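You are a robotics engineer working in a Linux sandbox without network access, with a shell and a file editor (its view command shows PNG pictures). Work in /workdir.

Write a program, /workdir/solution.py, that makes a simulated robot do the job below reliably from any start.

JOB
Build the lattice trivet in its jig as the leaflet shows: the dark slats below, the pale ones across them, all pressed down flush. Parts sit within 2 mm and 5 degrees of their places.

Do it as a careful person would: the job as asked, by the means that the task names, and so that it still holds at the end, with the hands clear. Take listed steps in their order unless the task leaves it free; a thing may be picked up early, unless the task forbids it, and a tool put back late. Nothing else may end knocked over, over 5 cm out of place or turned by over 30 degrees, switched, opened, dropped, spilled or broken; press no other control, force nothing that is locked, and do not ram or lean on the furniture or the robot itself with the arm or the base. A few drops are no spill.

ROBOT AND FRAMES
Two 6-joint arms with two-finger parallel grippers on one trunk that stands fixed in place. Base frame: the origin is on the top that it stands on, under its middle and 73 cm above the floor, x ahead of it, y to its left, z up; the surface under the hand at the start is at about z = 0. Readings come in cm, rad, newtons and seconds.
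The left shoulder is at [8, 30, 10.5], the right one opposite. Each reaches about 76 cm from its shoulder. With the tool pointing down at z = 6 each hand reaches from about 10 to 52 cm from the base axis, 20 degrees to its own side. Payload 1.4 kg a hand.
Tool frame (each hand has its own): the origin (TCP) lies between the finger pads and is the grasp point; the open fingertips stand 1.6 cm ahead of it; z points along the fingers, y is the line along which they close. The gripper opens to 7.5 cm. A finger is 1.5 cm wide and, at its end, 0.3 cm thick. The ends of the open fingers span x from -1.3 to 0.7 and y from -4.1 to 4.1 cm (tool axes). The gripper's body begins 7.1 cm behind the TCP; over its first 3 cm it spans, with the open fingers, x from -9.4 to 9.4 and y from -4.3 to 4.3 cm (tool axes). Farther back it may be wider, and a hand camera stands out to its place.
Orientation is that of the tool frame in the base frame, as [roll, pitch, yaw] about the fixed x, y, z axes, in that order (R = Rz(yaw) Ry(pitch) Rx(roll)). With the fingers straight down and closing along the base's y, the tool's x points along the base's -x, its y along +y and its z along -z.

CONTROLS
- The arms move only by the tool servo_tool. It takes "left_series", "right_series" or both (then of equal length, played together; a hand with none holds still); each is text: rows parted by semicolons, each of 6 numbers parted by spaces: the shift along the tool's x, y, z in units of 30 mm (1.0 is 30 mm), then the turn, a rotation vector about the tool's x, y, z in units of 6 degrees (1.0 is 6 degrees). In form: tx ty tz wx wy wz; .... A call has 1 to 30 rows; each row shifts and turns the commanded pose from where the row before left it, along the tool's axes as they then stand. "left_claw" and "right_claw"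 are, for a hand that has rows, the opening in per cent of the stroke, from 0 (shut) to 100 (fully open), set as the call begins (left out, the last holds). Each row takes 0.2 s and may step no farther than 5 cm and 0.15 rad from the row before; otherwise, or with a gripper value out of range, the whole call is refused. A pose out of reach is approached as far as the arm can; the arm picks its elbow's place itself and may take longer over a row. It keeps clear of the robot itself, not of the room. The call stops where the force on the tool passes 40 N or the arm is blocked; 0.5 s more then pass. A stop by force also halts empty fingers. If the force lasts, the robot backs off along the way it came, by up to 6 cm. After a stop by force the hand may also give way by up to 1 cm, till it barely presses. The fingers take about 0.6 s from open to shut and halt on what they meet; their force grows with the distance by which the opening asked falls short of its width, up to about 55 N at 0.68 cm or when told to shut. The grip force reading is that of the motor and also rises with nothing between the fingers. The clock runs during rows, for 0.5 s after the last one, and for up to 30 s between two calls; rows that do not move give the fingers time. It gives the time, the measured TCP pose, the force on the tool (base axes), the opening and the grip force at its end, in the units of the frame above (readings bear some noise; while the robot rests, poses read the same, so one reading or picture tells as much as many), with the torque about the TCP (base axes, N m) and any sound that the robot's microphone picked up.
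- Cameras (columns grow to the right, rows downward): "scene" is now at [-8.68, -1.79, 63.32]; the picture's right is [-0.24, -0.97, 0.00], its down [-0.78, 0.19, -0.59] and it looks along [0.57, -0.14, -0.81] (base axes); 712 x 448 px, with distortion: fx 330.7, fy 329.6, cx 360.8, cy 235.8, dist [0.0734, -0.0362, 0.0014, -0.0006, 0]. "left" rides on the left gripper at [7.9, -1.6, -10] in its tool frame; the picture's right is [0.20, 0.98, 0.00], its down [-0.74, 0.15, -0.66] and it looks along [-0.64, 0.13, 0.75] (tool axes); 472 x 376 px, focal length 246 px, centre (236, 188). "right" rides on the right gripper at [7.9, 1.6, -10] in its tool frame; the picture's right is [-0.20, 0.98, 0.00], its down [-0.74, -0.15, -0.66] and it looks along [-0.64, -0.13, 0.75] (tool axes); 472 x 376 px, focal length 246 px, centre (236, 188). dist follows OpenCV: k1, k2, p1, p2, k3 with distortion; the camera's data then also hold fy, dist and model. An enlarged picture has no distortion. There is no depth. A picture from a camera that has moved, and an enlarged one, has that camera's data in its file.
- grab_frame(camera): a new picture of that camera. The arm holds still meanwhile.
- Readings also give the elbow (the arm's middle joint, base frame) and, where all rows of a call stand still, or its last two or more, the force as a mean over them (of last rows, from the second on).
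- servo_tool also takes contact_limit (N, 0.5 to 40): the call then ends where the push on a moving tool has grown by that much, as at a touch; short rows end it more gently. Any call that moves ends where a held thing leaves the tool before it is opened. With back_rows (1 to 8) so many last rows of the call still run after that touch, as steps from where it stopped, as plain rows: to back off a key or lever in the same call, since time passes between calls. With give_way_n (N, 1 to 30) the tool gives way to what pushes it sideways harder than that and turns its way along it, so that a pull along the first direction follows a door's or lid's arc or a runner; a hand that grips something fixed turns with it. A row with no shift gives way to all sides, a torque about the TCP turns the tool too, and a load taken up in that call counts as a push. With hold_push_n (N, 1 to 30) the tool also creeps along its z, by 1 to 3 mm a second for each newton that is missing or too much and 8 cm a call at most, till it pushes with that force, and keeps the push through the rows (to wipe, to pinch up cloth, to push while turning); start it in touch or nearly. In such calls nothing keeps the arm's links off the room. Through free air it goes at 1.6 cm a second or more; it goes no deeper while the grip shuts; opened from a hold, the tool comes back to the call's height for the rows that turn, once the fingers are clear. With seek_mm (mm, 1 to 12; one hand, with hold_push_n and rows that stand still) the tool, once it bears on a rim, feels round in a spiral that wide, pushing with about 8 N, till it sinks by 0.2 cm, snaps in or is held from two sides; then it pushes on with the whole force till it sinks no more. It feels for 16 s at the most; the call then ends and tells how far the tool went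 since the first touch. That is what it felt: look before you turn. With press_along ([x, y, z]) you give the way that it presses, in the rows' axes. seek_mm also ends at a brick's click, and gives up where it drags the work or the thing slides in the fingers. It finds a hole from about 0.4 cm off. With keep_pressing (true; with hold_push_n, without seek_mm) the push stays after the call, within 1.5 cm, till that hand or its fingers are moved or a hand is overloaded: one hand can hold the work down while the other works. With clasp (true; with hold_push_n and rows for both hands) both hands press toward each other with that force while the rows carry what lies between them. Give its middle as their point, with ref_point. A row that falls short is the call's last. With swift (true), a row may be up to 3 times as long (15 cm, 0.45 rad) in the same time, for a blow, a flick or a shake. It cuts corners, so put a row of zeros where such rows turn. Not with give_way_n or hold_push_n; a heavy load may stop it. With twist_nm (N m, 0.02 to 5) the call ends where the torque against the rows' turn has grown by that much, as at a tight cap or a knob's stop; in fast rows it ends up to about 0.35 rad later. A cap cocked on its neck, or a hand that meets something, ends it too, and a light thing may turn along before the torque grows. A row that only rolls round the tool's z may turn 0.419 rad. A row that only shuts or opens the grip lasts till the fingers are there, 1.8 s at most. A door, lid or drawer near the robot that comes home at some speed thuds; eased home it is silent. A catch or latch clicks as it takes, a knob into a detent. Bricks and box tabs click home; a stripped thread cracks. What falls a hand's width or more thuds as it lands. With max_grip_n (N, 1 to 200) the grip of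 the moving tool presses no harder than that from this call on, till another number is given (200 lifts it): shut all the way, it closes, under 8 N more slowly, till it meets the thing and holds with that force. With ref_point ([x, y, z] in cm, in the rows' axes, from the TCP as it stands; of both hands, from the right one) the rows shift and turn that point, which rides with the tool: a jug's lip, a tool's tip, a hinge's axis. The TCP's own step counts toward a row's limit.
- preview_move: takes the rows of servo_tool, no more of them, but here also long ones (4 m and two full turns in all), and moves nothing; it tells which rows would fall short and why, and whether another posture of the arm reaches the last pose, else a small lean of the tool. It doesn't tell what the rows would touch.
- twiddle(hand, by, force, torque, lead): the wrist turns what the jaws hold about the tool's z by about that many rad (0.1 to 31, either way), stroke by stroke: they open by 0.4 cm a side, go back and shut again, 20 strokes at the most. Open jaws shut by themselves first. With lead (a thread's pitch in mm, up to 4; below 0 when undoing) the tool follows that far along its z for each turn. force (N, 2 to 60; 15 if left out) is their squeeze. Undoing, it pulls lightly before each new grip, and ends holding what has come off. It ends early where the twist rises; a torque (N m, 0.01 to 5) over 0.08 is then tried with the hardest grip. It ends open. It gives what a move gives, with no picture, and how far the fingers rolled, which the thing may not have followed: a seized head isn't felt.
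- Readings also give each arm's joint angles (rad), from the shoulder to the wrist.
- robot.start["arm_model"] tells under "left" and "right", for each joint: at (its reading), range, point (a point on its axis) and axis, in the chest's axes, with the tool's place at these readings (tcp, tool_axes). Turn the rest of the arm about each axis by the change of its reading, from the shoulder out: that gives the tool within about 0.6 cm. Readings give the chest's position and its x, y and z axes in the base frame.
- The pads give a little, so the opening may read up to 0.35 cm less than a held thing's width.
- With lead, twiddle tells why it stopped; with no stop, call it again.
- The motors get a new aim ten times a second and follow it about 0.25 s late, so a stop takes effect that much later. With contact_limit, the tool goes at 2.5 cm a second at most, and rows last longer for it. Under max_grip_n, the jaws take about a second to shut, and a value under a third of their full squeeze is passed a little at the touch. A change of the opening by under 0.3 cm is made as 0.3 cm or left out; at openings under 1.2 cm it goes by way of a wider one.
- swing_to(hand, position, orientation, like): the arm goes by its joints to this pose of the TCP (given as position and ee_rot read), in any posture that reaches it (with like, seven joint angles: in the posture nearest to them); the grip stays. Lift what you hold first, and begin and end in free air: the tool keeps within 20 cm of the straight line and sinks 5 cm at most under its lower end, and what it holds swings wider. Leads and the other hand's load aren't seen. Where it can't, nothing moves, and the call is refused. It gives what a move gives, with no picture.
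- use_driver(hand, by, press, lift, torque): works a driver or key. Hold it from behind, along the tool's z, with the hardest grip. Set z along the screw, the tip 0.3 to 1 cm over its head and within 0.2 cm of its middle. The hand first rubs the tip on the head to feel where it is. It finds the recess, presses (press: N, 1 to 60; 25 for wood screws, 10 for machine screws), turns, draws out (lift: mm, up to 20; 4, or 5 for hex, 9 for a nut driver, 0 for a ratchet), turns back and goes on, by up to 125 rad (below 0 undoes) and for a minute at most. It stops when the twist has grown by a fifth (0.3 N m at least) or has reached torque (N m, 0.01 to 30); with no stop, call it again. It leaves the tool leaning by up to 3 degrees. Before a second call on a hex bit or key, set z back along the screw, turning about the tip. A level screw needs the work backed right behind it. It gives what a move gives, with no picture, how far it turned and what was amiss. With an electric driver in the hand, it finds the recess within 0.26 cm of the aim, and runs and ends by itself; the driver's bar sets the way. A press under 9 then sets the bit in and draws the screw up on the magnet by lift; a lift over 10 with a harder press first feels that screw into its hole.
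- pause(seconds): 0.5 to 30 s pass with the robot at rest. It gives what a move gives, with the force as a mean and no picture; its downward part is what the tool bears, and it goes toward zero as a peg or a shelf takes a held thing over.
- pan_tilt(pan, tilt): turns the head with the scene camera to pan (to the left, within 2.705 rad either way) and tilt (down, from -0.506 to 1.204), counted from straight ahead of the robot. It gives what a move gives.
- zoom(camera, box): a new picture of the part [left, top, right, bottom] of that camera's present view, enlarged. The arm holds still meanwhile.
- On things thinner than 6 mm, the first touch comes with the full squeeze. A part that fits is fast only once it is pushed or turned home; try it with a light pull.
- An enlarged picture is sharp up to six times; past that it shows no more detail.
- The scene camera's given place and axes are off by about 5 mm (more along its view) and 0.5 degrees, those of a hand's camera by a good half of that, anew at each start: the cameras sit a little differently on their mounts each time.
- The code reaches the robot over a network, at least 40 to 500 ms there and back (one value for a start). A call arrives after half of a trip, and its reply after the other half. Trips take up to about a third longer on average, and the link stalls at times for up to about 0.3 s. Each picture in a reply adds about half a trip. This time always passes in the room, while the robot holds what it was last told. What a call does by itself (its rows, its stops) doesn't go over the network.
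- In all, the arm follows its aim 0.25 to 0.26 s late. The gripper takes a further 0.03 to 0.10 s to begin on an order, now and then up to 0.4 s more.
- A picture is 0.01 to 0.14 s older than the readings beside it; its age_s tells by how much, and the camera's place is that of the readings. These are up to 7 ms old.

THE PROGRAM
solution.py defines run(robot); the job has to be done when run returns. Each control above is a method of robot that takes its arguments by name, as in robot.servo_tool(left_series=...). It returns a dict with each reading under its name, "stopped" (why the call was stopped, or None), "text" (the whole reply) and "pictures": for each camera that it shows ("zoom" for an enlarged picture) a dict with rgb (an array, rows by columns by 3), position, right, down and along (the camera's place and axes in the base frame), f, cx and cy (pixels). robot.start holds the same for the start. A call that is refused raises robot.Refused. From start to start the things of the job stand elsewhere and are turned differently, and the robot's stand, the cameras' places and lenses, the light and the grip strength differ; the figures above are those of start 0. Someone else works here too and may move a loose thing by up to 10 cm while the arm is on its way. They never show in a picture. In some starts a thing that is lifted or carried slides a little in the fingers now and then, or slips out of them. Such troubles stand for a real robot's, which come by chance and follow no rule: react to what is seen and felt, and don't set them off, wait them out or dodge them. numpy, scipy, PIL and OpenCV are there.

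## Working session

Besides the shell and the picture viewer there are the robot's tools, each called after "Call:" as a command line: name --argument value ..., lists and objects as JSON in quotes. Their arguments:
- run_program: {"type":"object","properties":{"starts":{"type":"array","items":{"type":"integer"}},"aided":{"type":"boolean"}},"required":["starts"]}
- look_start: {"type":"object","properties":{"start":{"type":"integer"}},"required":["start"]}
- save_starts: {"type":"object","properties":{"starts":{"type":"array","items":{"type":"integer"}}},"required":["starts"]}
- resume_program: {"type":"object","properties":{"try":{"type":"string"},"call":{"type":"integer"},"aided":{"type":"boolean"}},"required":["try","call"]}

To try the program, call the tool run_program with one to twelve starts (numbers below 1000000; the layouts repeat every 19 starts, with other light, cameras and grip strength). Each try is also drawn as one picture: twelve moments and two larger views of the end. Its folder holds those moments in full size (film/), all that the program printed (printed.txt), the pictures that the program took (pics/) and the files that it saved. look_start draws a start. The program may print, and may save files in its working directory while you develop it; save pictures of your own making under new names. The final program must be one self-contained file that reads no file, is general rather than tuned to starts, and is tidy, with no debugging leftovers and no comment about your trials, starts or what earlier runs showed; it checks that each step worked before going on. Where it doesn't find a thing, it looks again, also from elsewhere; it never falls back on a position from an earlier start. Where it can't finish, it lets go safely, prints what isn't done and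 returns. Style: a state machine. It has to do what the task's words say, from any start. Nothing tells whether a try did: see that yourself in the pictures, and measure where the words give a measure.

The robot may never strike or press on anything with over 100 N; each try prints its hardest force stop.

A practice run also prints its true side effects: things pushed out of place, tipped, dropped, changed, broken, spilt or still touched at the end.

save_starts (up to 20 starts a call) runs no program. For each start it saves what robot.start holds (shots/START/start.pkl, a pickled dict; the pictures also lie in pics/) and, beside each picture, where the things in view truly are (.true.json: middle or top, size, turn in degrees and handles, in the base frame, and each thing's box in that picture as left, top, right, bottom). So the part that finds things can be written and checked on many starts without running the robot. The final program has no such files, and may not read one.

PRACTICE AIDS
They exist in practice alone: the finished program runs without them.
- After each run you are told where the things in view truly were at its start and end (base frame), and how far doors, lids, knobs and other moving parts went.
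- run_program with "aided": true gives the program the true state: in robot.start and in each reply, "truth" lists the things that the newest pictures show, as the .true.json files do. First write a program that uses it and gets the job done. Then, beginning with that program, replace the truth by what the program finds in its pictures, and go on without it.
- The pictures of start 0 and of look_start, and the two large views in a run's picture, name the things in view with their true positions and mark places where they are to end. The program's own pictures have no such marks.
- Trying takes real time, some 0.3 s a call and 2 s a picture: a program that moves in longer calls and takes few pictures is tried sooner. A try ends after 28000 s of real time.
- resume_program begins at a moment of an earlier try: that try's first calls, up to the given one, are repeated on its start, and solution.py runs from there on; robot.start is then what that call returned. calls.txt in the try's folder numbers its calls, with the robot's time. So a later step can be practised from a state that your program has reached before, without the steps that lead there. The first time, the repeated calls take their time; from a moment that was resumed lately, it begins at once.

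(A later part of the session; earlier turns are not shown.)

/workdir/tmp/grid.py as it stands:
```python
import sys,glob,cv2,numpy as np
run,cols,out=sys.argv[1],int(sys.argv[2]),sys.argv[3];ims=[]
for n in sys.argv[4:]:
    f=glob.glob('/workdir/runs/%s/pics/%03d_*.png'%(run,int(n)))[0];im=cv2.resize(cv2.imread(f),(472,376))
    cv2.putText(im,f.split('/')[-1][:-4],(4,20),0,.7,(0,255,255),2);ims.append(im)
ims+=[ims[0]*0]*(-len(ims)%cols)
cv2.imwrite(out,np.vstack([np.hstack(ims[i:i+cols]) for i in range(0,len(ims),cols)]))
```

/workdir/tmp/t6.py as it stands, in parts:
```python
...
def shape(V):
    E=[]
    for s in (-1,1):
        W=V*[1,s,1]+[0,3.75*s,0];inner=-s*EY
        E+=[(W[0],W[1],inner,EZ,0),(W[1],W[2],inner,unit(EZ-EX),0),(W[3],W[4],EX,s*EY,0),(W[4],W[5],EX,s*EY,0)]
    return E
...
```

View /workdir/tmp/a.png

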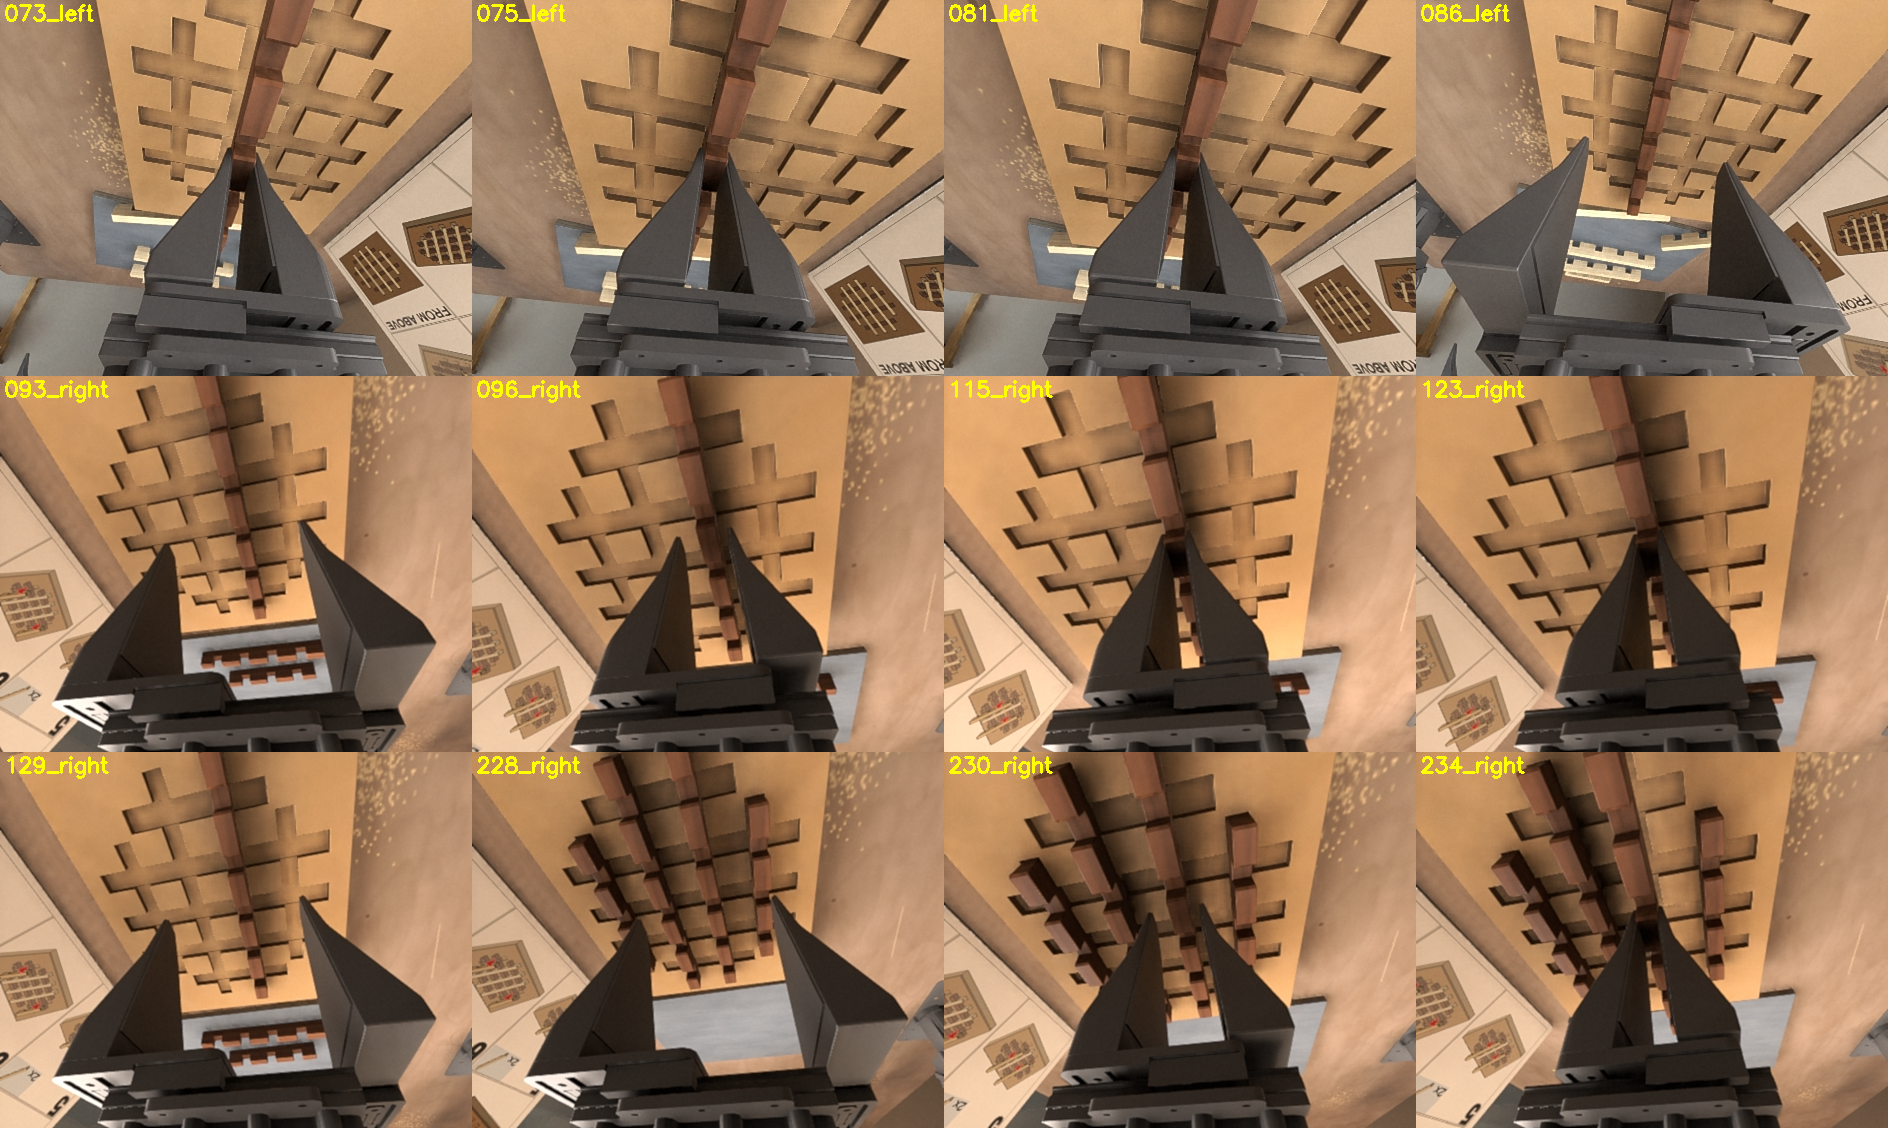

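View /workdir/tmp/b.png

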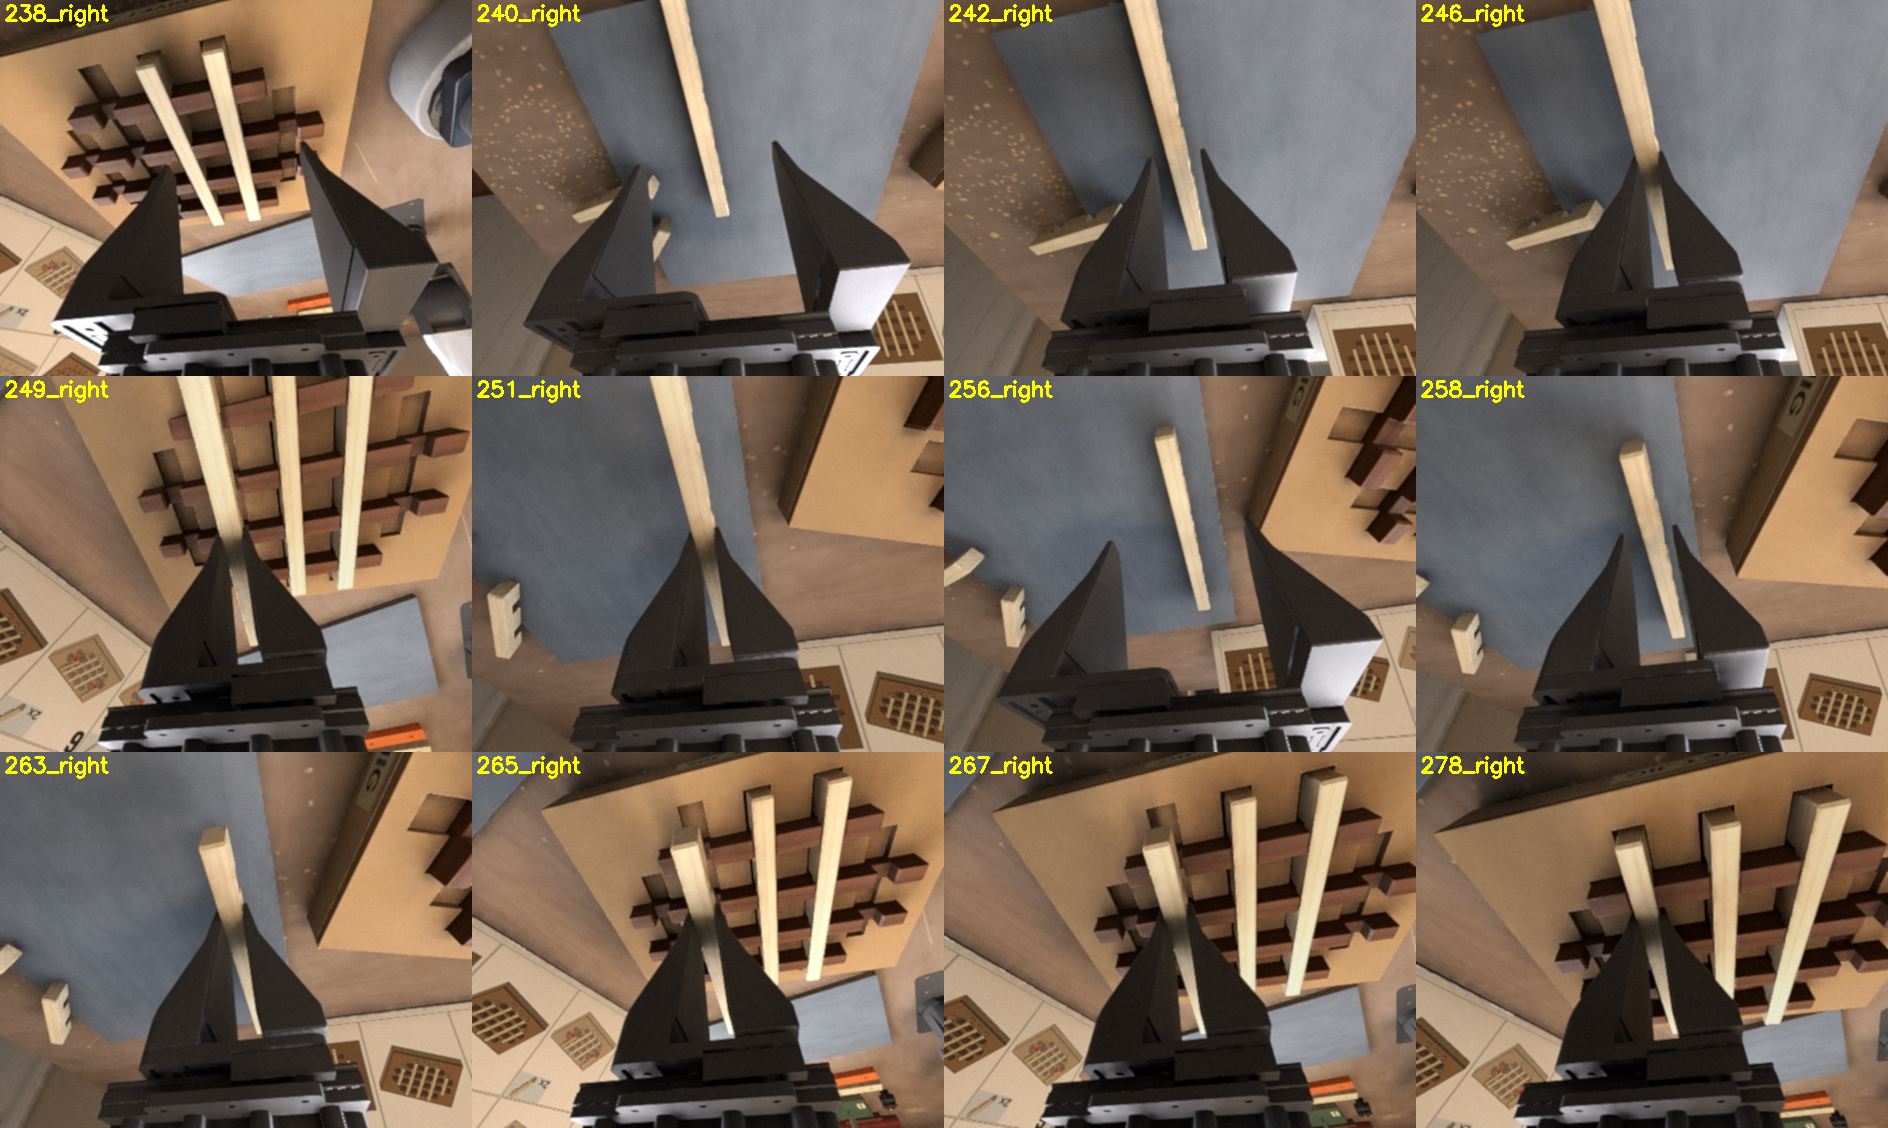

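```bash
cd /workdir; python - <<'E'
import cv2,glob,numpy as np
def im(run,n):
    f=glob.glob('/workdir/runs/%s/pics/%03d_*.png'%(run,n))[0];i=cv2.imread(f);i=cv2.resize(i,(950,int(950*i.shape[0]/i.shape[1])));o=np.zeros((620,950,3),np.uint8);h=min(620,len(i));o[:h]=i[:h]
    cv2.putText(o,run[-3:]+' '+f.split('/')[-1],(4,24),0,.8,(0,255,255),2);return o
cv2.imwrite('tmp/a.png',np.vstack([np.hstack([im('024_start109',223),im('024_start109',261)]),np.hstack([im('024_start103',436),im('024_start103',483)])]))
E
python tmp/grid.py 024_start103 4 tmp/b.png 245 262 268 290 295 322 327 349 354 422 427 440 444 449 469 474
```

```text
(no output)
```

View /workdir/tmp/a.png

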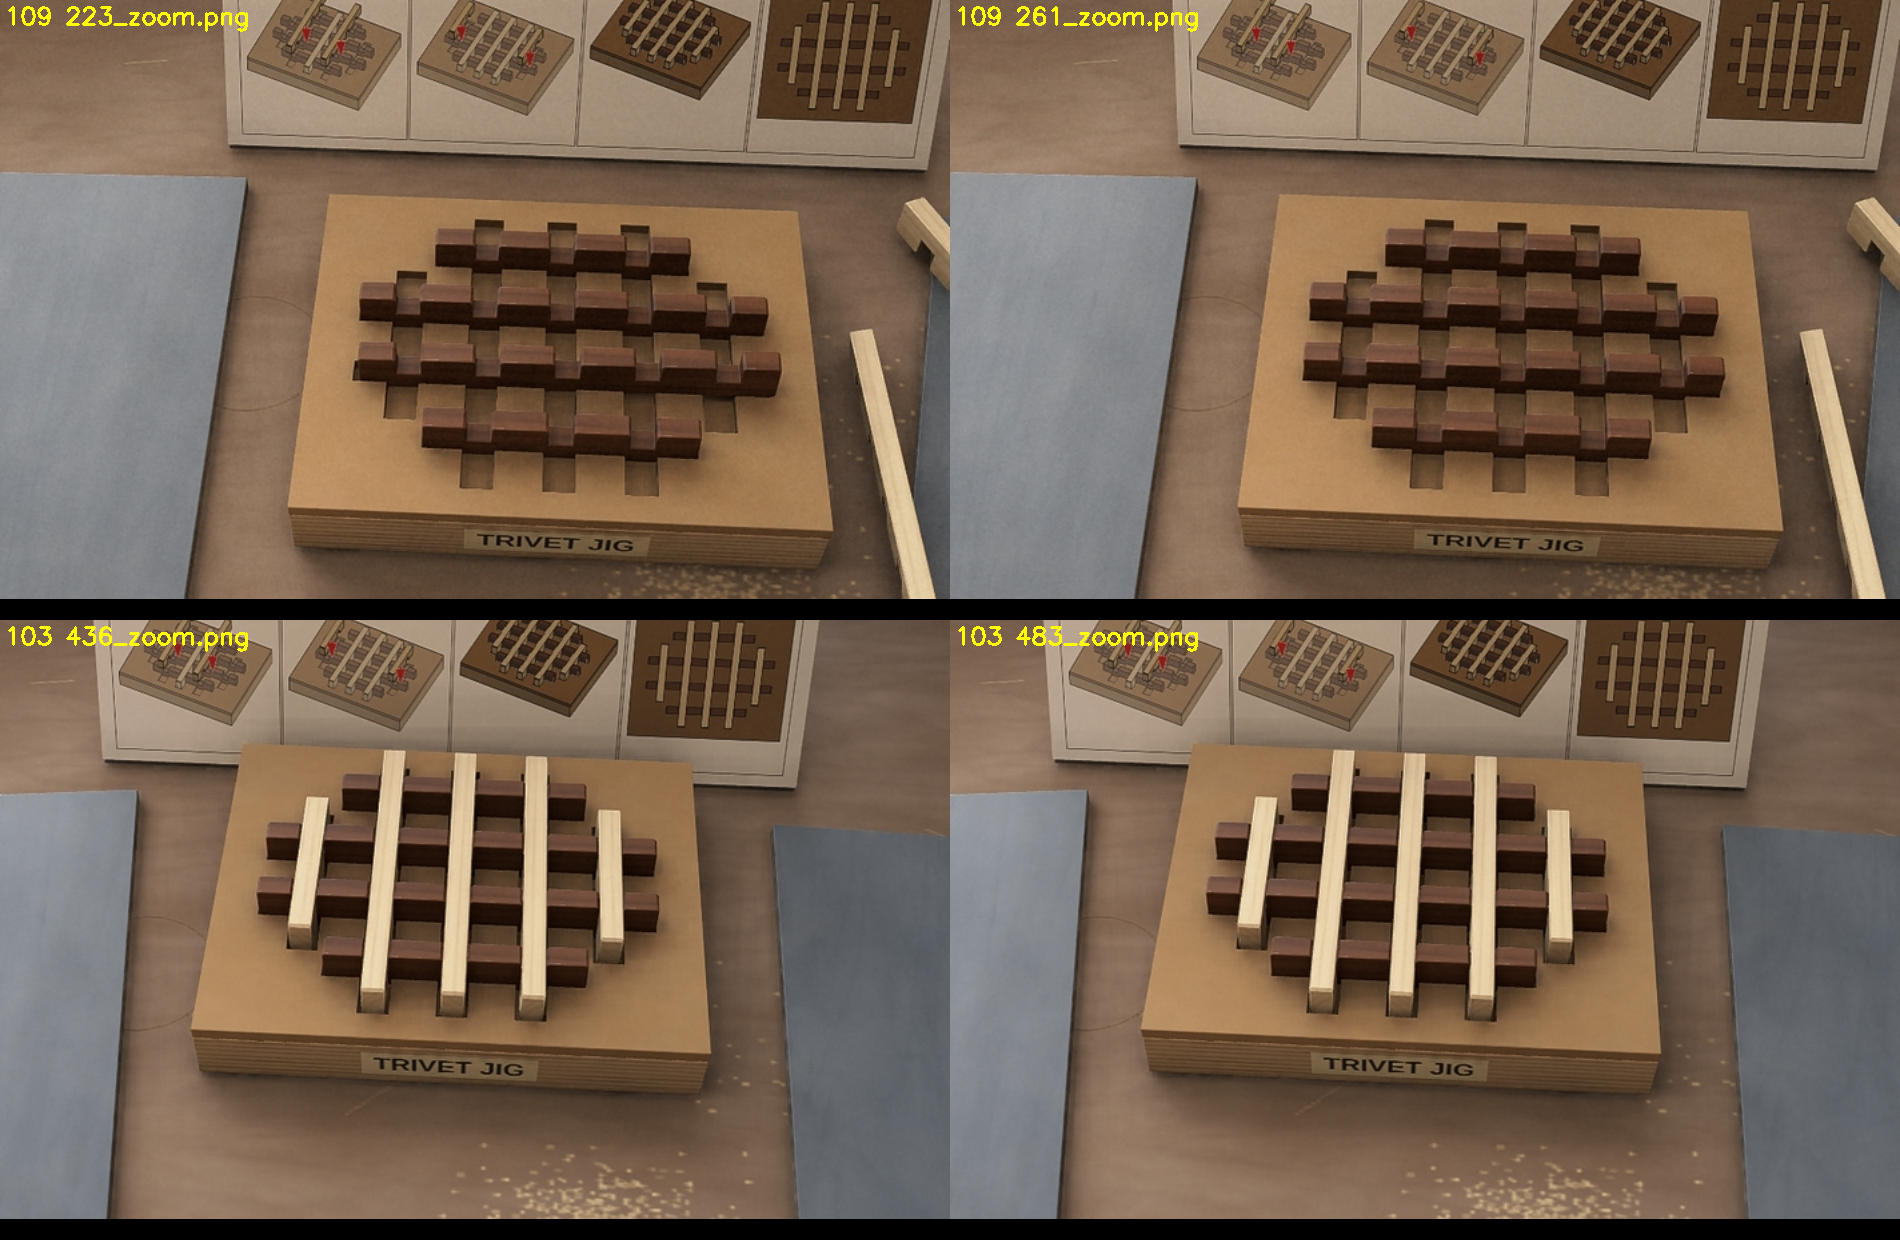

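View /workdir/tmp/b.png

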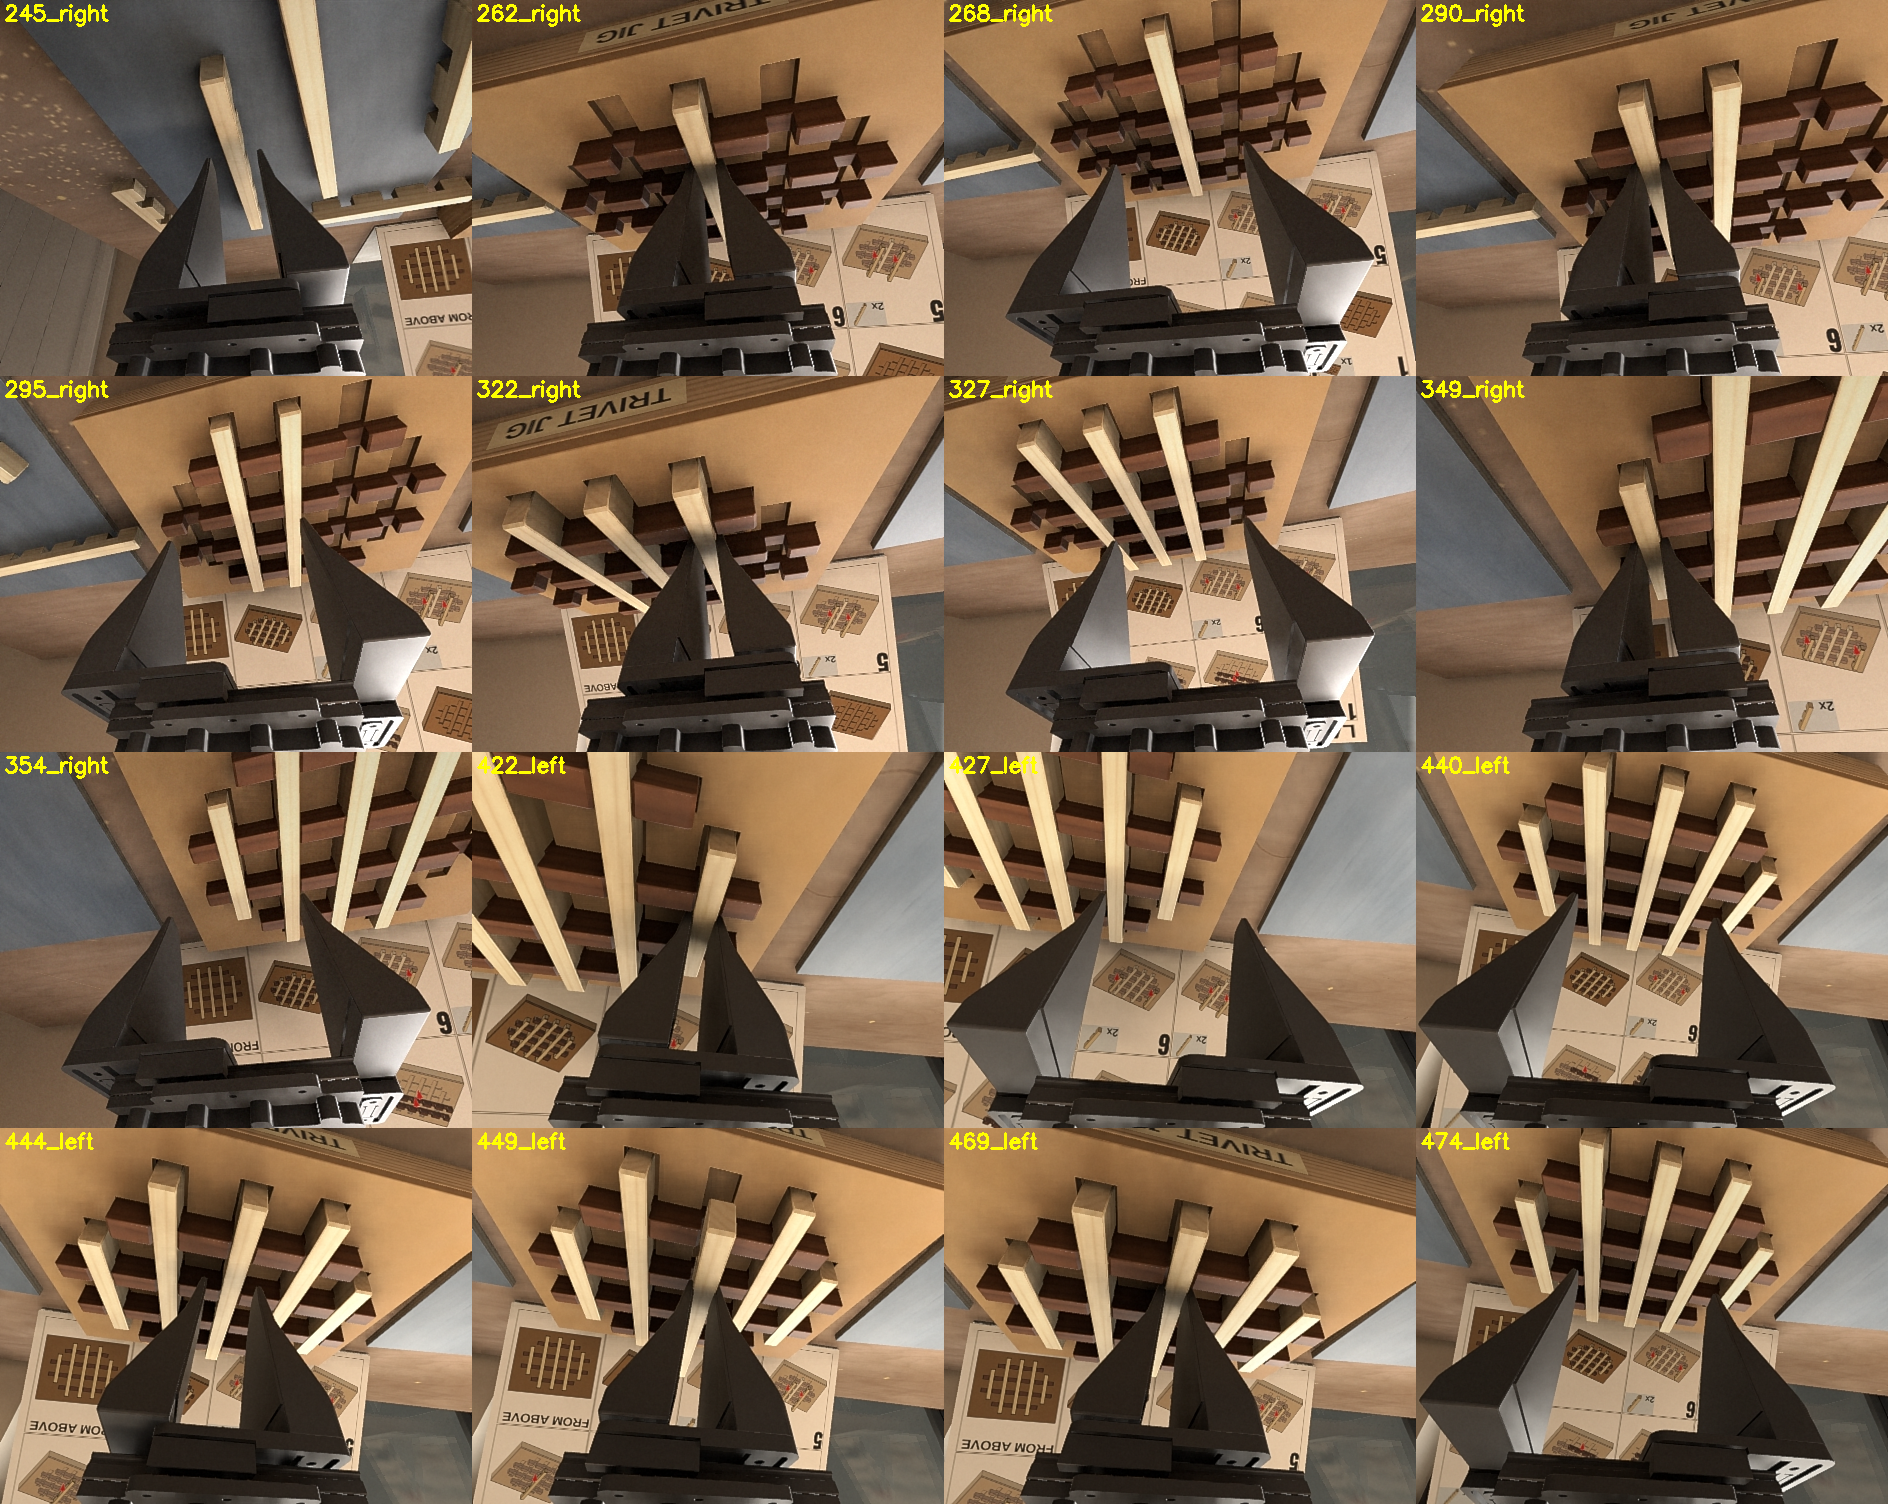

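```bash
cd /workdir; cat tmp/off.py; cat runs/024_start103/pics/436_zoom.json; grep -n "catch" src/*.py; sed -n 1,150p src/20_vision.py
```

```text
exec(open('/workdir/tmp/dev.py').read())
def dbg(*a,**k): pass
class FakeRobot:
    class Refused(Exception): pass
    def __init__(s,start): s.start=start
def job_at(run,n):
    L,NN=notes(run);N=[N for N in NN if N['n']<=n][-1]
    j=Job(FakeRobot(L[0][2]));j.jig=N['jig'];j.seated=[SLOTS[i] for i in N['seated']];j.loose=T_(N['loose']);j.furniture=T_(N['furniture']);j.surveyed=True
    for a in j.arms: a.aim=a.joints=PARKED.copy()
    return j,L,NN
{"position": [-8.66, 0.38, 63.09], "right": [0.0509, -0.9987, 0.0], "down": [-0.8243, -0.042, -0.5645], "along": [0.5638, 0.0287, -0.8254], "f": 1105.2, "cx": 332.7, "cy": 370.5, "age_s": 0.037}src/10_geometry.py:149:    A slat that is a little off its place is caught at the height 'catch' above it.
src/10_geometry.py:154:        self.catch = GROOVE_DEPTH if kind.look == 'dark' else HIGH / 2
src/30_survey.py:280:    raised = view.search(shape, [T], grid(T[:3, 0], 0.4, EZ, 1, 0.1) + (0.7 + slot.catch) * EZ, others)
src/60_job.py:371:        halts = [HIGH + 0.4] * (slot.kind.look == 'pale') + [slot.catch + 0.35]
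src/60_job.py:399:                arm.slide_to(tool_for(slot.catch - 0.55, aside), step=0.2)
src/60_job.py:406:                if offsets[:, 2].mean() < 0.76 * slot.catch and abs(offsets[:, :2]).max() < 0.5:
# -------------------------------------------------------------------- vision

Fit = namedtuple('Fit', 'pose quality count')
Outline = namedtuple('Outline', 'points pixels inward cues weights')
EDGE_SHIFT = 0.5


def colour_cues(rgb):
    """Brightness, redness and blueness: their differences do not depend on the exposure."""
    logs = np.log(np.maximum(rgb, 0) + 6)
    return logs @ np.float32([[0.2, 3, -1], [0.8, -4.8, 0], [0, 1.8, 1]])


class View:
    """A picture with its camera's pose, in which things are fitted by their edges."""

    def __init__(self, picture, camera):
        self.rgb = picture['rgb'].astype(np.float32)
        self.focal = picture['f']
        self.centre = np.array([picture['cx'], picture['cy']]) - 0.5
        self.camera = camera
        self.hidden = np.zeros(self.rgb.shape[:2], np.uint8)
        self.blurs, self.fields = {}, {}

    def project(self, points, T=np.eye(4)):
        X = apply(inv(self.camera) @ T, points)
        return X[..., :2] / np.maximum(X[..., 2:], 0.5) * self.focal + self.centre

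    def on_plane(self, pixels, z):
        rays = np.c_[(pixels - self.centre) / self.focal, np.ones(len(pixels))] @ self.camera[:3, :3].T
        return self.camera[:3, 3] + rays * ((z - self.camera[2, 3]) / rays[:, 2:])

    def shows(self, pixels):
        size = np.array(self.hidden.shape[::-1])
        ij = np.clip(pixels, 0, size - 1).astype(int)
        return ((pixels > 3) & (pixels < size - 4)).all(-1) & (self.hidden[ij[..., 1], ij[..., 0]] == 0)

    def hide(self, points, margin=3):
        """Leaves out of all fits what lies behind the hull of these points."""
        hull = cv2.convexHull(np.clip(self.project(points), -5000, 5000).round().astype(np.int32))
        cv2.fillConvexPoly(self.hidden, hull, 1)
        cv2.polylines(self.hidden, [hull], True, 1, 2 * margin)
        self.fields = {}

    def blurred(self, sigma):
        if sigma not in self.blurs:
            self.blurs[sigma] = cv2.GaussianBlur(self.rgb, (0, 0), sigma)
        return self.blurs[sigma]

    def field(self, sigma):
        """Smoothed directions in which the three colour cues rise."""
        if sigma not in self.fields:
            cues = colour_cues(self.blurred(1.3))
            gx, gy = (cv2.Sobel(cues, cv2.CV_32F, *d, scale=1 / 8) for d in ((1, 0), (0, 1)))
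            power = gx * gx + gy * gy
            gain = np.sqrt(power) / (power + np.float32([0.03, 0.07, 0.03]) ** 2)
            gain[self.hidden > 0] = 0
            self.fields[sigma] = [cv2.GaussianBlur(g * gain, (0, 0), sigma) for g in (gx, gy)]
        return self.fields[sigma]

    def outline(self, shape, T, others=()):
        """The visible edge points of a thing, and how the colour should change across each.

        A list of things in place of the shape is taken as one rigid whole.
        """
        if isinstance(shape, list):
            parts = [Thing(part.shape, T @ part.pose) for part in shape]
            lines = [self.outline(*part, without(parts, part) + list(others)) for part in parts]
            lines = [line._replace(points=apply(part.pose, line.points)) for line, part in zip(lines, shape)]
            return Outline(*map(np.concatenate, zip(*lines)))
        point, along, face_a, face_b, bevel, border = np.split(shape.edges, [3, 6, 9, 12, 13], 1)
        eye = apply(inv(T), self.camera[:3, 3])
        ray = unit(eye - point)
        front_a, front_b = (ray * face_a).sum(1) > 0, (ray * face_b).sum(1) > 0
        crease = front_a & front_b
        up_a, up_b = face_a @ T[2, :3], face_b @ T[2, :3]
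        first = np.where(crease, up_a >= up_b, front_a)[:, None]
        face, other = np.where(first, face_a, face_b), np.where(first, face_b, face_a)
        across = unit(np.cross(along, ray))
        lean = abs((across * face).sum(1)) - abs((across * other).sum(1))
        share = np.where(crease, border[:, 0] if shape.look == 'pale' else 0.5, lean < 0)[:, None]
        point = point - bevel * (share * face + (1 - share) * other)
        pixels = self.project(point, T)
        keep = (front_a | front_b) & self.shows(pixels)
        inner = shape.boxes + [[0.1], [-0.1]]
        keep &= ~crosses(point, eye, inner)
        for thing in others:
            M = inv(thing.pose) @ T
            keep &= ~crosses(apply(M, point + 0.3 * ray), apply(M, eye), thing.shape.boxes + [[-0.1], [0.1]])
        point, pixels, face, other, along, ray = (a[keep] for a in (point, pixels, face, other, along, ray))
        tangent = unit(self.project(point + 0.01 * along, T) - pixels)
        inward = np.c_[-tangent[:, 1], tangent[:, 0]]
        inward *= np.sign((inward * (self.project(point - 0.01 * other, T) - pixels)).sum(1))[:, None]
        top = face @ T[2, :3] > 0.7
        free = ~crease[keep] & ~crosses(point, point - 30 * ray, inner)
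        cues, weights = np.zeros((len(point), 3), np.float32), np.ones(len(point))
        if shape.look == 'dark':
            cues[free, 1], cues[top & ~free, 0] = 1, 1
            weights[~free] = 0.4
        elif shape.look == 'pale':
            cues[top, 0] = 1
            weights[~top] = 0.5
        else:
            cues[:] = {'jig': (1, 0, 0), 'leaflet': (1, 0, 0), 'board': (0, 0, 1), 'finger': (-1, 0, 0)}[shape.look]
        return Outline(point, pixels, inward, cues, weights)

    def edges_near(self, line, radius):
        """For each outline point, the offset of the likeliest edge in the picture and its merit."""
        sigma = 0.7 if radius < 5 else 1.4
        step, span = 0.7 * sigma, 4
        count = int(2.5 * radius / step) + span
        offsets = np.arange(-count, count + 1) * step
        xy = (line.pixels[:, None] + offsets[:, None] * line.inward[:, None]).astype(np.float32)
        rgb = cv2.remap(self.blurred(sigma), xy, None, cv2.INTER_CUBIC, borderMode=cv2.BORDER_REPLICATE)
        cues = colour_cues(rgb)
        change = cues[:, 2 * span:] - cues[:, :-2 * span]
        contrast = np.where(line.cues.any(1)[:, None], (change * line.cues[:, None]).sum(2), abs(change).max(2))
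        contrast = np.maximum(contrast, 0) ** 2
        slope = np.linalg.norm(rgb[:, 2:] - rgb[:, :-2], axis=2)[:, span - 2:2 - span]
        a, b, c = slope[:, :-2], slope[:, 1:-1], slope[:, 2:]
        merit = ((b >= a) & (b > c)) * contrast / (contrast + 0.12 ** 2) * b / (b + 5)
        found = offsets[span:-span] + step * 0.5 * (a - c) / np.minimum(a - 2 * b + c, -1e-6)
        best = np.arange(len(rgb)), (merit * np.exp(-0.5 * (found / radius) ** 2)).argmax(1)
        return found[best] * (merit[best] > 0), merit[best]

    def jacobian(self, line, T):
        """How far the outline points move across their edges with a small motion of the thing."""
        M = inv(self.camera) @ T
        X = apply(M, line.points)
        g = np.c_[line.inward, -(line.inward * X[:, :2]).sum(1) / X[:, 2]] * self.focal / X[:, 2:] @ M[:3, :3]
        return np.c_[g, np.cross(line.points, g)]

    def search(self, shape, guesses, shifts, others=(), sigma=2.5, keep=3):
        """The best few of the guessed poses, each tried with all the shifts (base frame)."""
        gx, gy = self.field(sigma)
        found = []
        for T in guesses:
            line = self.outline(shape, T, others)
            signed = line.cues.any(1).sum() >= 10
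            use = line.cues.any(1) | ~signed
            if use.sum() < 10:
                continue
            pixels = self.project(apply(T, line.points[use]) + shifts[:, None]).astype(np.float32)
            normals = (line.inward * line.weights[:, None])[use].T.astype(np.float32)[..., None]
            rise = sum(cv2.remap(g, pixels, None, cv2.INTER_NEAREST) * n for g, n in zip((gx, gy), normals))
            score = (rise * line.cues[use]).sum((1, 2)) if signed else abs(rise).max(2).sum(1)
            for _ in range(keep):
                k = score.argmax()
                found.append((score[k] / np.sqrt(use.sum()), pose(shifts[k]) @ T))
                score[np.linalg.norm(shifts - shifts[k], axis=1) < 0.8] = -np.inf
```

```bash
cd /workdir; sed -n 1,110p src/30_survey.py; sed -n 60,135p src/10_geometry.py
```

```text
# ------------------------------------------------------- finding the things

CELL = 0.25
AREA = (6, 70, -66, 70)
ROLLS = np.arange(4) * np.pi / 2
BAR_LEVEL = 2.5
GOOD_JIG, GOOD_HELD, GOOD_SLAT, SURE_SLAT = 0.4, 0.35, 0.45, 0.65


def stitch(tiles, camera, focal=900):
    """One view from several enlargements of the same camera, with their exposures matched."""
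    spans = np.array([(np.array([(0, 0), t['rgb'].shape[1::-1]]) - (t['cx'], t['cy'])) * focal / t['f'] for t in tiles])
    low, size = spans[:, 0].min(0), np.ptp(spans.reshape(-1, 2), axis=0).astype(int)
    total, weight = np.zeros((size[1], size[0], 3), np.float32), np.zeros((size[1], size[0]), np.float32)
    for tile, span in zip(tiles, spans):
        scale = focal / tile['f']
        warp = np.c_[np.eye(2) * scale, span[0] - low + (scale - 1) / 2]
        rgb = cv2.warpAffine(tile['rgb'].astype(np.float32), warp, size, flags=cv2.INTER_CUBIC)
        insets = (np.minimum(np.arange(n), np.arange(n)[::-1]) for n in tile['rgb'].shape[:2])
        fade = np.outer(*(np.clip(inset - 3, 0, 40) for inset in insets))
        share = cv2.warpAffine(fade.astype(np.float32), warp, size)
        both = (share > 1) & (weight > 1)
        if both.any():
            rgb *= np.median((total[both].sum(1) / weight[both] + 1) / (rgb[both].sum(1) + 1))
        total += rgb * share[..., None]
        weight += share
    view = View({'rgb': total / np.maximum(weight, 1e-3)[..., None], 'f': focal, 'cx': -low[0], 'cy': -low[1]}, camera)
    view.hidden = cv2.dilate((weight < 1).astype(np.uint8), np.ones((7, 7)))
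    return view


def from_above(view, z):
    """Colour cues of the work area as if seen from above, with the mask of what the view shows."""
    x, y = np.meshgrid(np.arange(*AREA[:2], CELL), np.arange(*AREA[2:], CELL))
    pixels = view.project(np.dstack([x, y, np.full_like(x, z)])).astype(np.float32)
    return colour_cues(cv2.remap(view.blurred(0.7), pixels, None, cv2.INTER_LINEAR)), view.shows(pixels)


def cell_place(column, row, z):
    return np.array([AREA[0] + column * CELL, AREA[2] + row * CELL, z])


def colour_at(view, points):
    pixels = view.project(points)
    column, row = pixels[view.shows(pixels)].round().astype(int).T
    return np.median(colour_cues(view.blurred(0.7)[row, column]), axis=0) if len(row) else np.full(3, np.nan)


def jig_colour(view, jig):
    line = view.outline(JIG, jig)
    rim_points = line.points[(abs(line.points[:, :2]) > (12.9, 10.4)).any(1)]
    return colour_at(view, apply(jig, rim_points * 0.94))


def fit_jig(view, guess, reach, turns=(0,), seated=(), others=(), spread=(2, 2, 2, 0.1, 0.1, 0.1), keep=4):
    """Fits the jig, together with the slats that sit in it, near a guessed pose."""
    whole, turned = assembly(seated), [guess @ turn('z', a) for a in turns]
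    guesses = view.search(whole, turned, view.across_view(reach, 0.25), others, keep=keep)
    return best_fit(view.refine(whole, T, spread, others, radii=(8, 6, 4, 3, 2, 1.5, 1, 1)) for T in guesses)


def best_of_aliases(view, fit, seated=(), others=()):
    """The jig's pattern also fits a pitch off: this tries the neighbouring poses as well."""
    guesses = [] if fit.pose is None else [fit.pose @ pose(way * PITCH) for way in (EX, -EX, EY, -EY)]
    return best_fit([fit] + [fit_jig(view, T, 1, seated=seated, others=others, keep=1) for T in guesses])


def find_jig(view, seated=(), last=None):
    """The jig is the one large yellowish thing in the work area."""
    cues, shown = from_above(view, JIG_TOP)
    cues -= np.median(cues[shown], axis=0)
    yellow = shown & (cues[..., 2] < -0.12) & (cues[..., 1] < 0.15)
    mass = cv2.GaussianBlur(yellow.astype(np.float32), (0, 0), 6 / CELL)
    fit = fit_jig(view, pose(cell_place(*cv2.minMaxLoc(mass)[3], JIG_TOP)), 6, np.arange(0, 180, 4) * DEG, seated)
    unmoved = [] if last is None else [fit_jig(view, last, 1, seated=seated, keep=1)]
    return best_fit([best_of_aliases(view, fit, seated)] + unmoved)


def find_boards(view, jig):
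    cues, shown = from_above(view, BOARD_TOP)
    blue = shown & (cues[..., 2] > jig_colour(view, jig)[2] + 0.5)
    blue = cv2.morphologyEx(blue.astype(np.uint8), cv2.MORPH_OPEN, np.ones((3, 3)))
    mass = cv2.GaussianBlur(blue.astype(np.float32), (0, 0), 8 / CELL)
    boards, others = [], [Thing(JIG, jig)]
    for _ in range(3):
        cell = cv2.minMaxLoc(mass)[3]
        cv2.circle(mass, cell, int(22 / CELL), 0, -1)
        guesses = [pose(cell_place(*cell, BOARD_TOP), rot('z', a)) for a in np.arange(0, 180, 3) * DEG]
        fit = best_fit(view.refine(BOARD, T, [2, 2, 0.02, 0.002, 0.002, 0.1], others)
                       for T in view.search(BOARD, guesses, grid(EX, 7, EY, 7, 0.4), others))
        if fit.quality > 0.4 and all(np.linalg.norm(fit.pose[:3, 3] - b.pose[:3, 3]) > 20 for b in boards):
            boards.append(fit)
    return [Thing(BOARD, fit.pose) for fit in sorted(boards, key=lambda f: -f.quality * f.count)[:2]]


def find_leaflet(view, jig, things):
    """The leaflet stands somewhere behind the jig, which may hide a part of it."""
    fits = []
    for behind in np.arange(13, 38, 4):
        guesses = [pose([jig[0, 3] + behind, jig[1, 3], 0], rot('z', a) @ rot('y', -LEAFLET_SLOPE))
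                   for a in np.arange(-8, 9, 2) * DEG]
        fits += [view.refine(LEAFLET, T, [1, 1, 1, 0.05, 0.05, 0.05], things)
                 for T in view.search(LEAFLET, guesses, grid(EX, 2.1, EY, 16, 0.4), things, keep=2)]
    fit = best_fit(fits)
    return [Thing(LEAFLET, fit.pose)] if fit.quality > 0.55 else []


def ground_under(points, things):
    """Height of what lies at each of the points: the table or one of the things."""
    z = np.zeros(len(points))
    return np.r_[T[:3, 3], Rotation.from_matrix(T[:3, :3]).as_rotvec()]


def unit(v):
    return v / np.maximum(np.linalg.norm(v, axis=-1, keepdims=True), 1e-9)


def heading(T):
    return np.arctan2(T[1, 0], T[0, 0])


def levelled(T, z):
    return pose([T[0, 3], T[1, 3], z], rot('z', heading(T)))


def box_distance(points, boxes):
    """Signed distance of each point from the nearest of the boxes (low, high corner)."""
    q = np.maximum(boxes[:, 0] - points[:, None], points[:, None] - boxes[:, 1])
    return (np.linalg.norm(np.maximum(q, 0), axis=2) + np.minimum(q.max(2), 0)).min(1)


def crosses(starts, ends, boxes):
    """Whether each segment passes through one of the boxes."""
    way = (ends - starts)[:, None] + 1e-9
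    a, b = (boxes[:, 0] - starts[:, None]) / way, (boxes[:, 1] - starts[:, None]) / way
    enter, leave = np.minimum(a, b).max(2), np.maximum(a, b).min(2)
    return ((enter < leave) & (leave > 0) & (enter < 1)).any(1)


# -------------------------------------------------------------------- models

THICK, HIGH, NOTCH, PITCH = 1.2, 2.2, 1.3, 4.0
JIG_TOP, GROOVE_DEPTH, BOARD_TOP = 3.9, 0.5, 0.9


class Shape:
    """A rigid thing: points on its edges, to find it, and boxes that fill it.

    An edge is given by its ends, the normals of its two faces and its bevel.
    A bevel has two borders; the points of an edge stand for them by turns.
    """

    def __init__(self, look, edges, boxes, spacing=0.4):
        rows = []
        for p, q, face_a, face_b, bevel in edges:
            p, q = np.array(p, float), np.array(q, float)
            length = np.linalg.norm(q - p)
            count = max(4 if abs(p[1] - q[1]) == THICK else 1, round((length - 0.3) / spacing))
            for k in range(count):
                point = p + (0.15 + (k + 0.5) / count * (length - 0.3)) * unit(q - p)
                rows.append(np.r_[point, unit(q - p), face_a, face_b, bevel, k % 2])
        self.look, self.edges, self.boxes = look, np.array(rows), np.array(boxes, float)


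class Slat(Shape):
    """A kind of slat. Its x runs along it; its z points up in the finished trivet."""

    def __init__(self, name, look, length, notches):
        self.name, self.length = name, length
        self.notches = (np.arange(notches) - (notches - 1) / 2) * PITCH
        up = 1 if look == 'dark' else -1
        cuts = np.r_[-length / 2, (self.notches[:, None] + [-NOTCH / 2, NOTCH / 2]).ravel(), length / 2]
        profile = [(cuts[0], -1)]
        for i in range(len(cuts) - 1):
            profile += [(cuts[i], 1 - i % 2), (cuts[i + 1], 1 - i % 2)]
        profile = np.array([(x, 0, z * up * HIGH / 2) for x, z in profile + [(cuts[-1], -1)]])
        ahead = np.roll(profile, -1, 0)
        normals = up * np.cross(unit(ahead - profile), EY)
        edges = []
        for p, q, normal, before in zip(profile, ahead, normals, np.roll(normals, 1, 0)):
            for side in (-EY, EY):
                edges.append((p + side * THICK / 2, q + side * THICK / 2, normal, side, 0.08))
            if p[2]:
                edges.append((p - EY * THICK / 2, p + EY * THICK / 2, normal, before, 0.12))
        spans = [(cuts[0], cuts[-1], -up)] + [(a, b, up) for a, b in cuts.reshape(-1, 2)]
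        boxes = [[(a, -THICK / 2, min(0, z * HIGH / 2)), (b, THICK / 2, max(0, z * HIGH / 2))] for a, b, z in spans]
```

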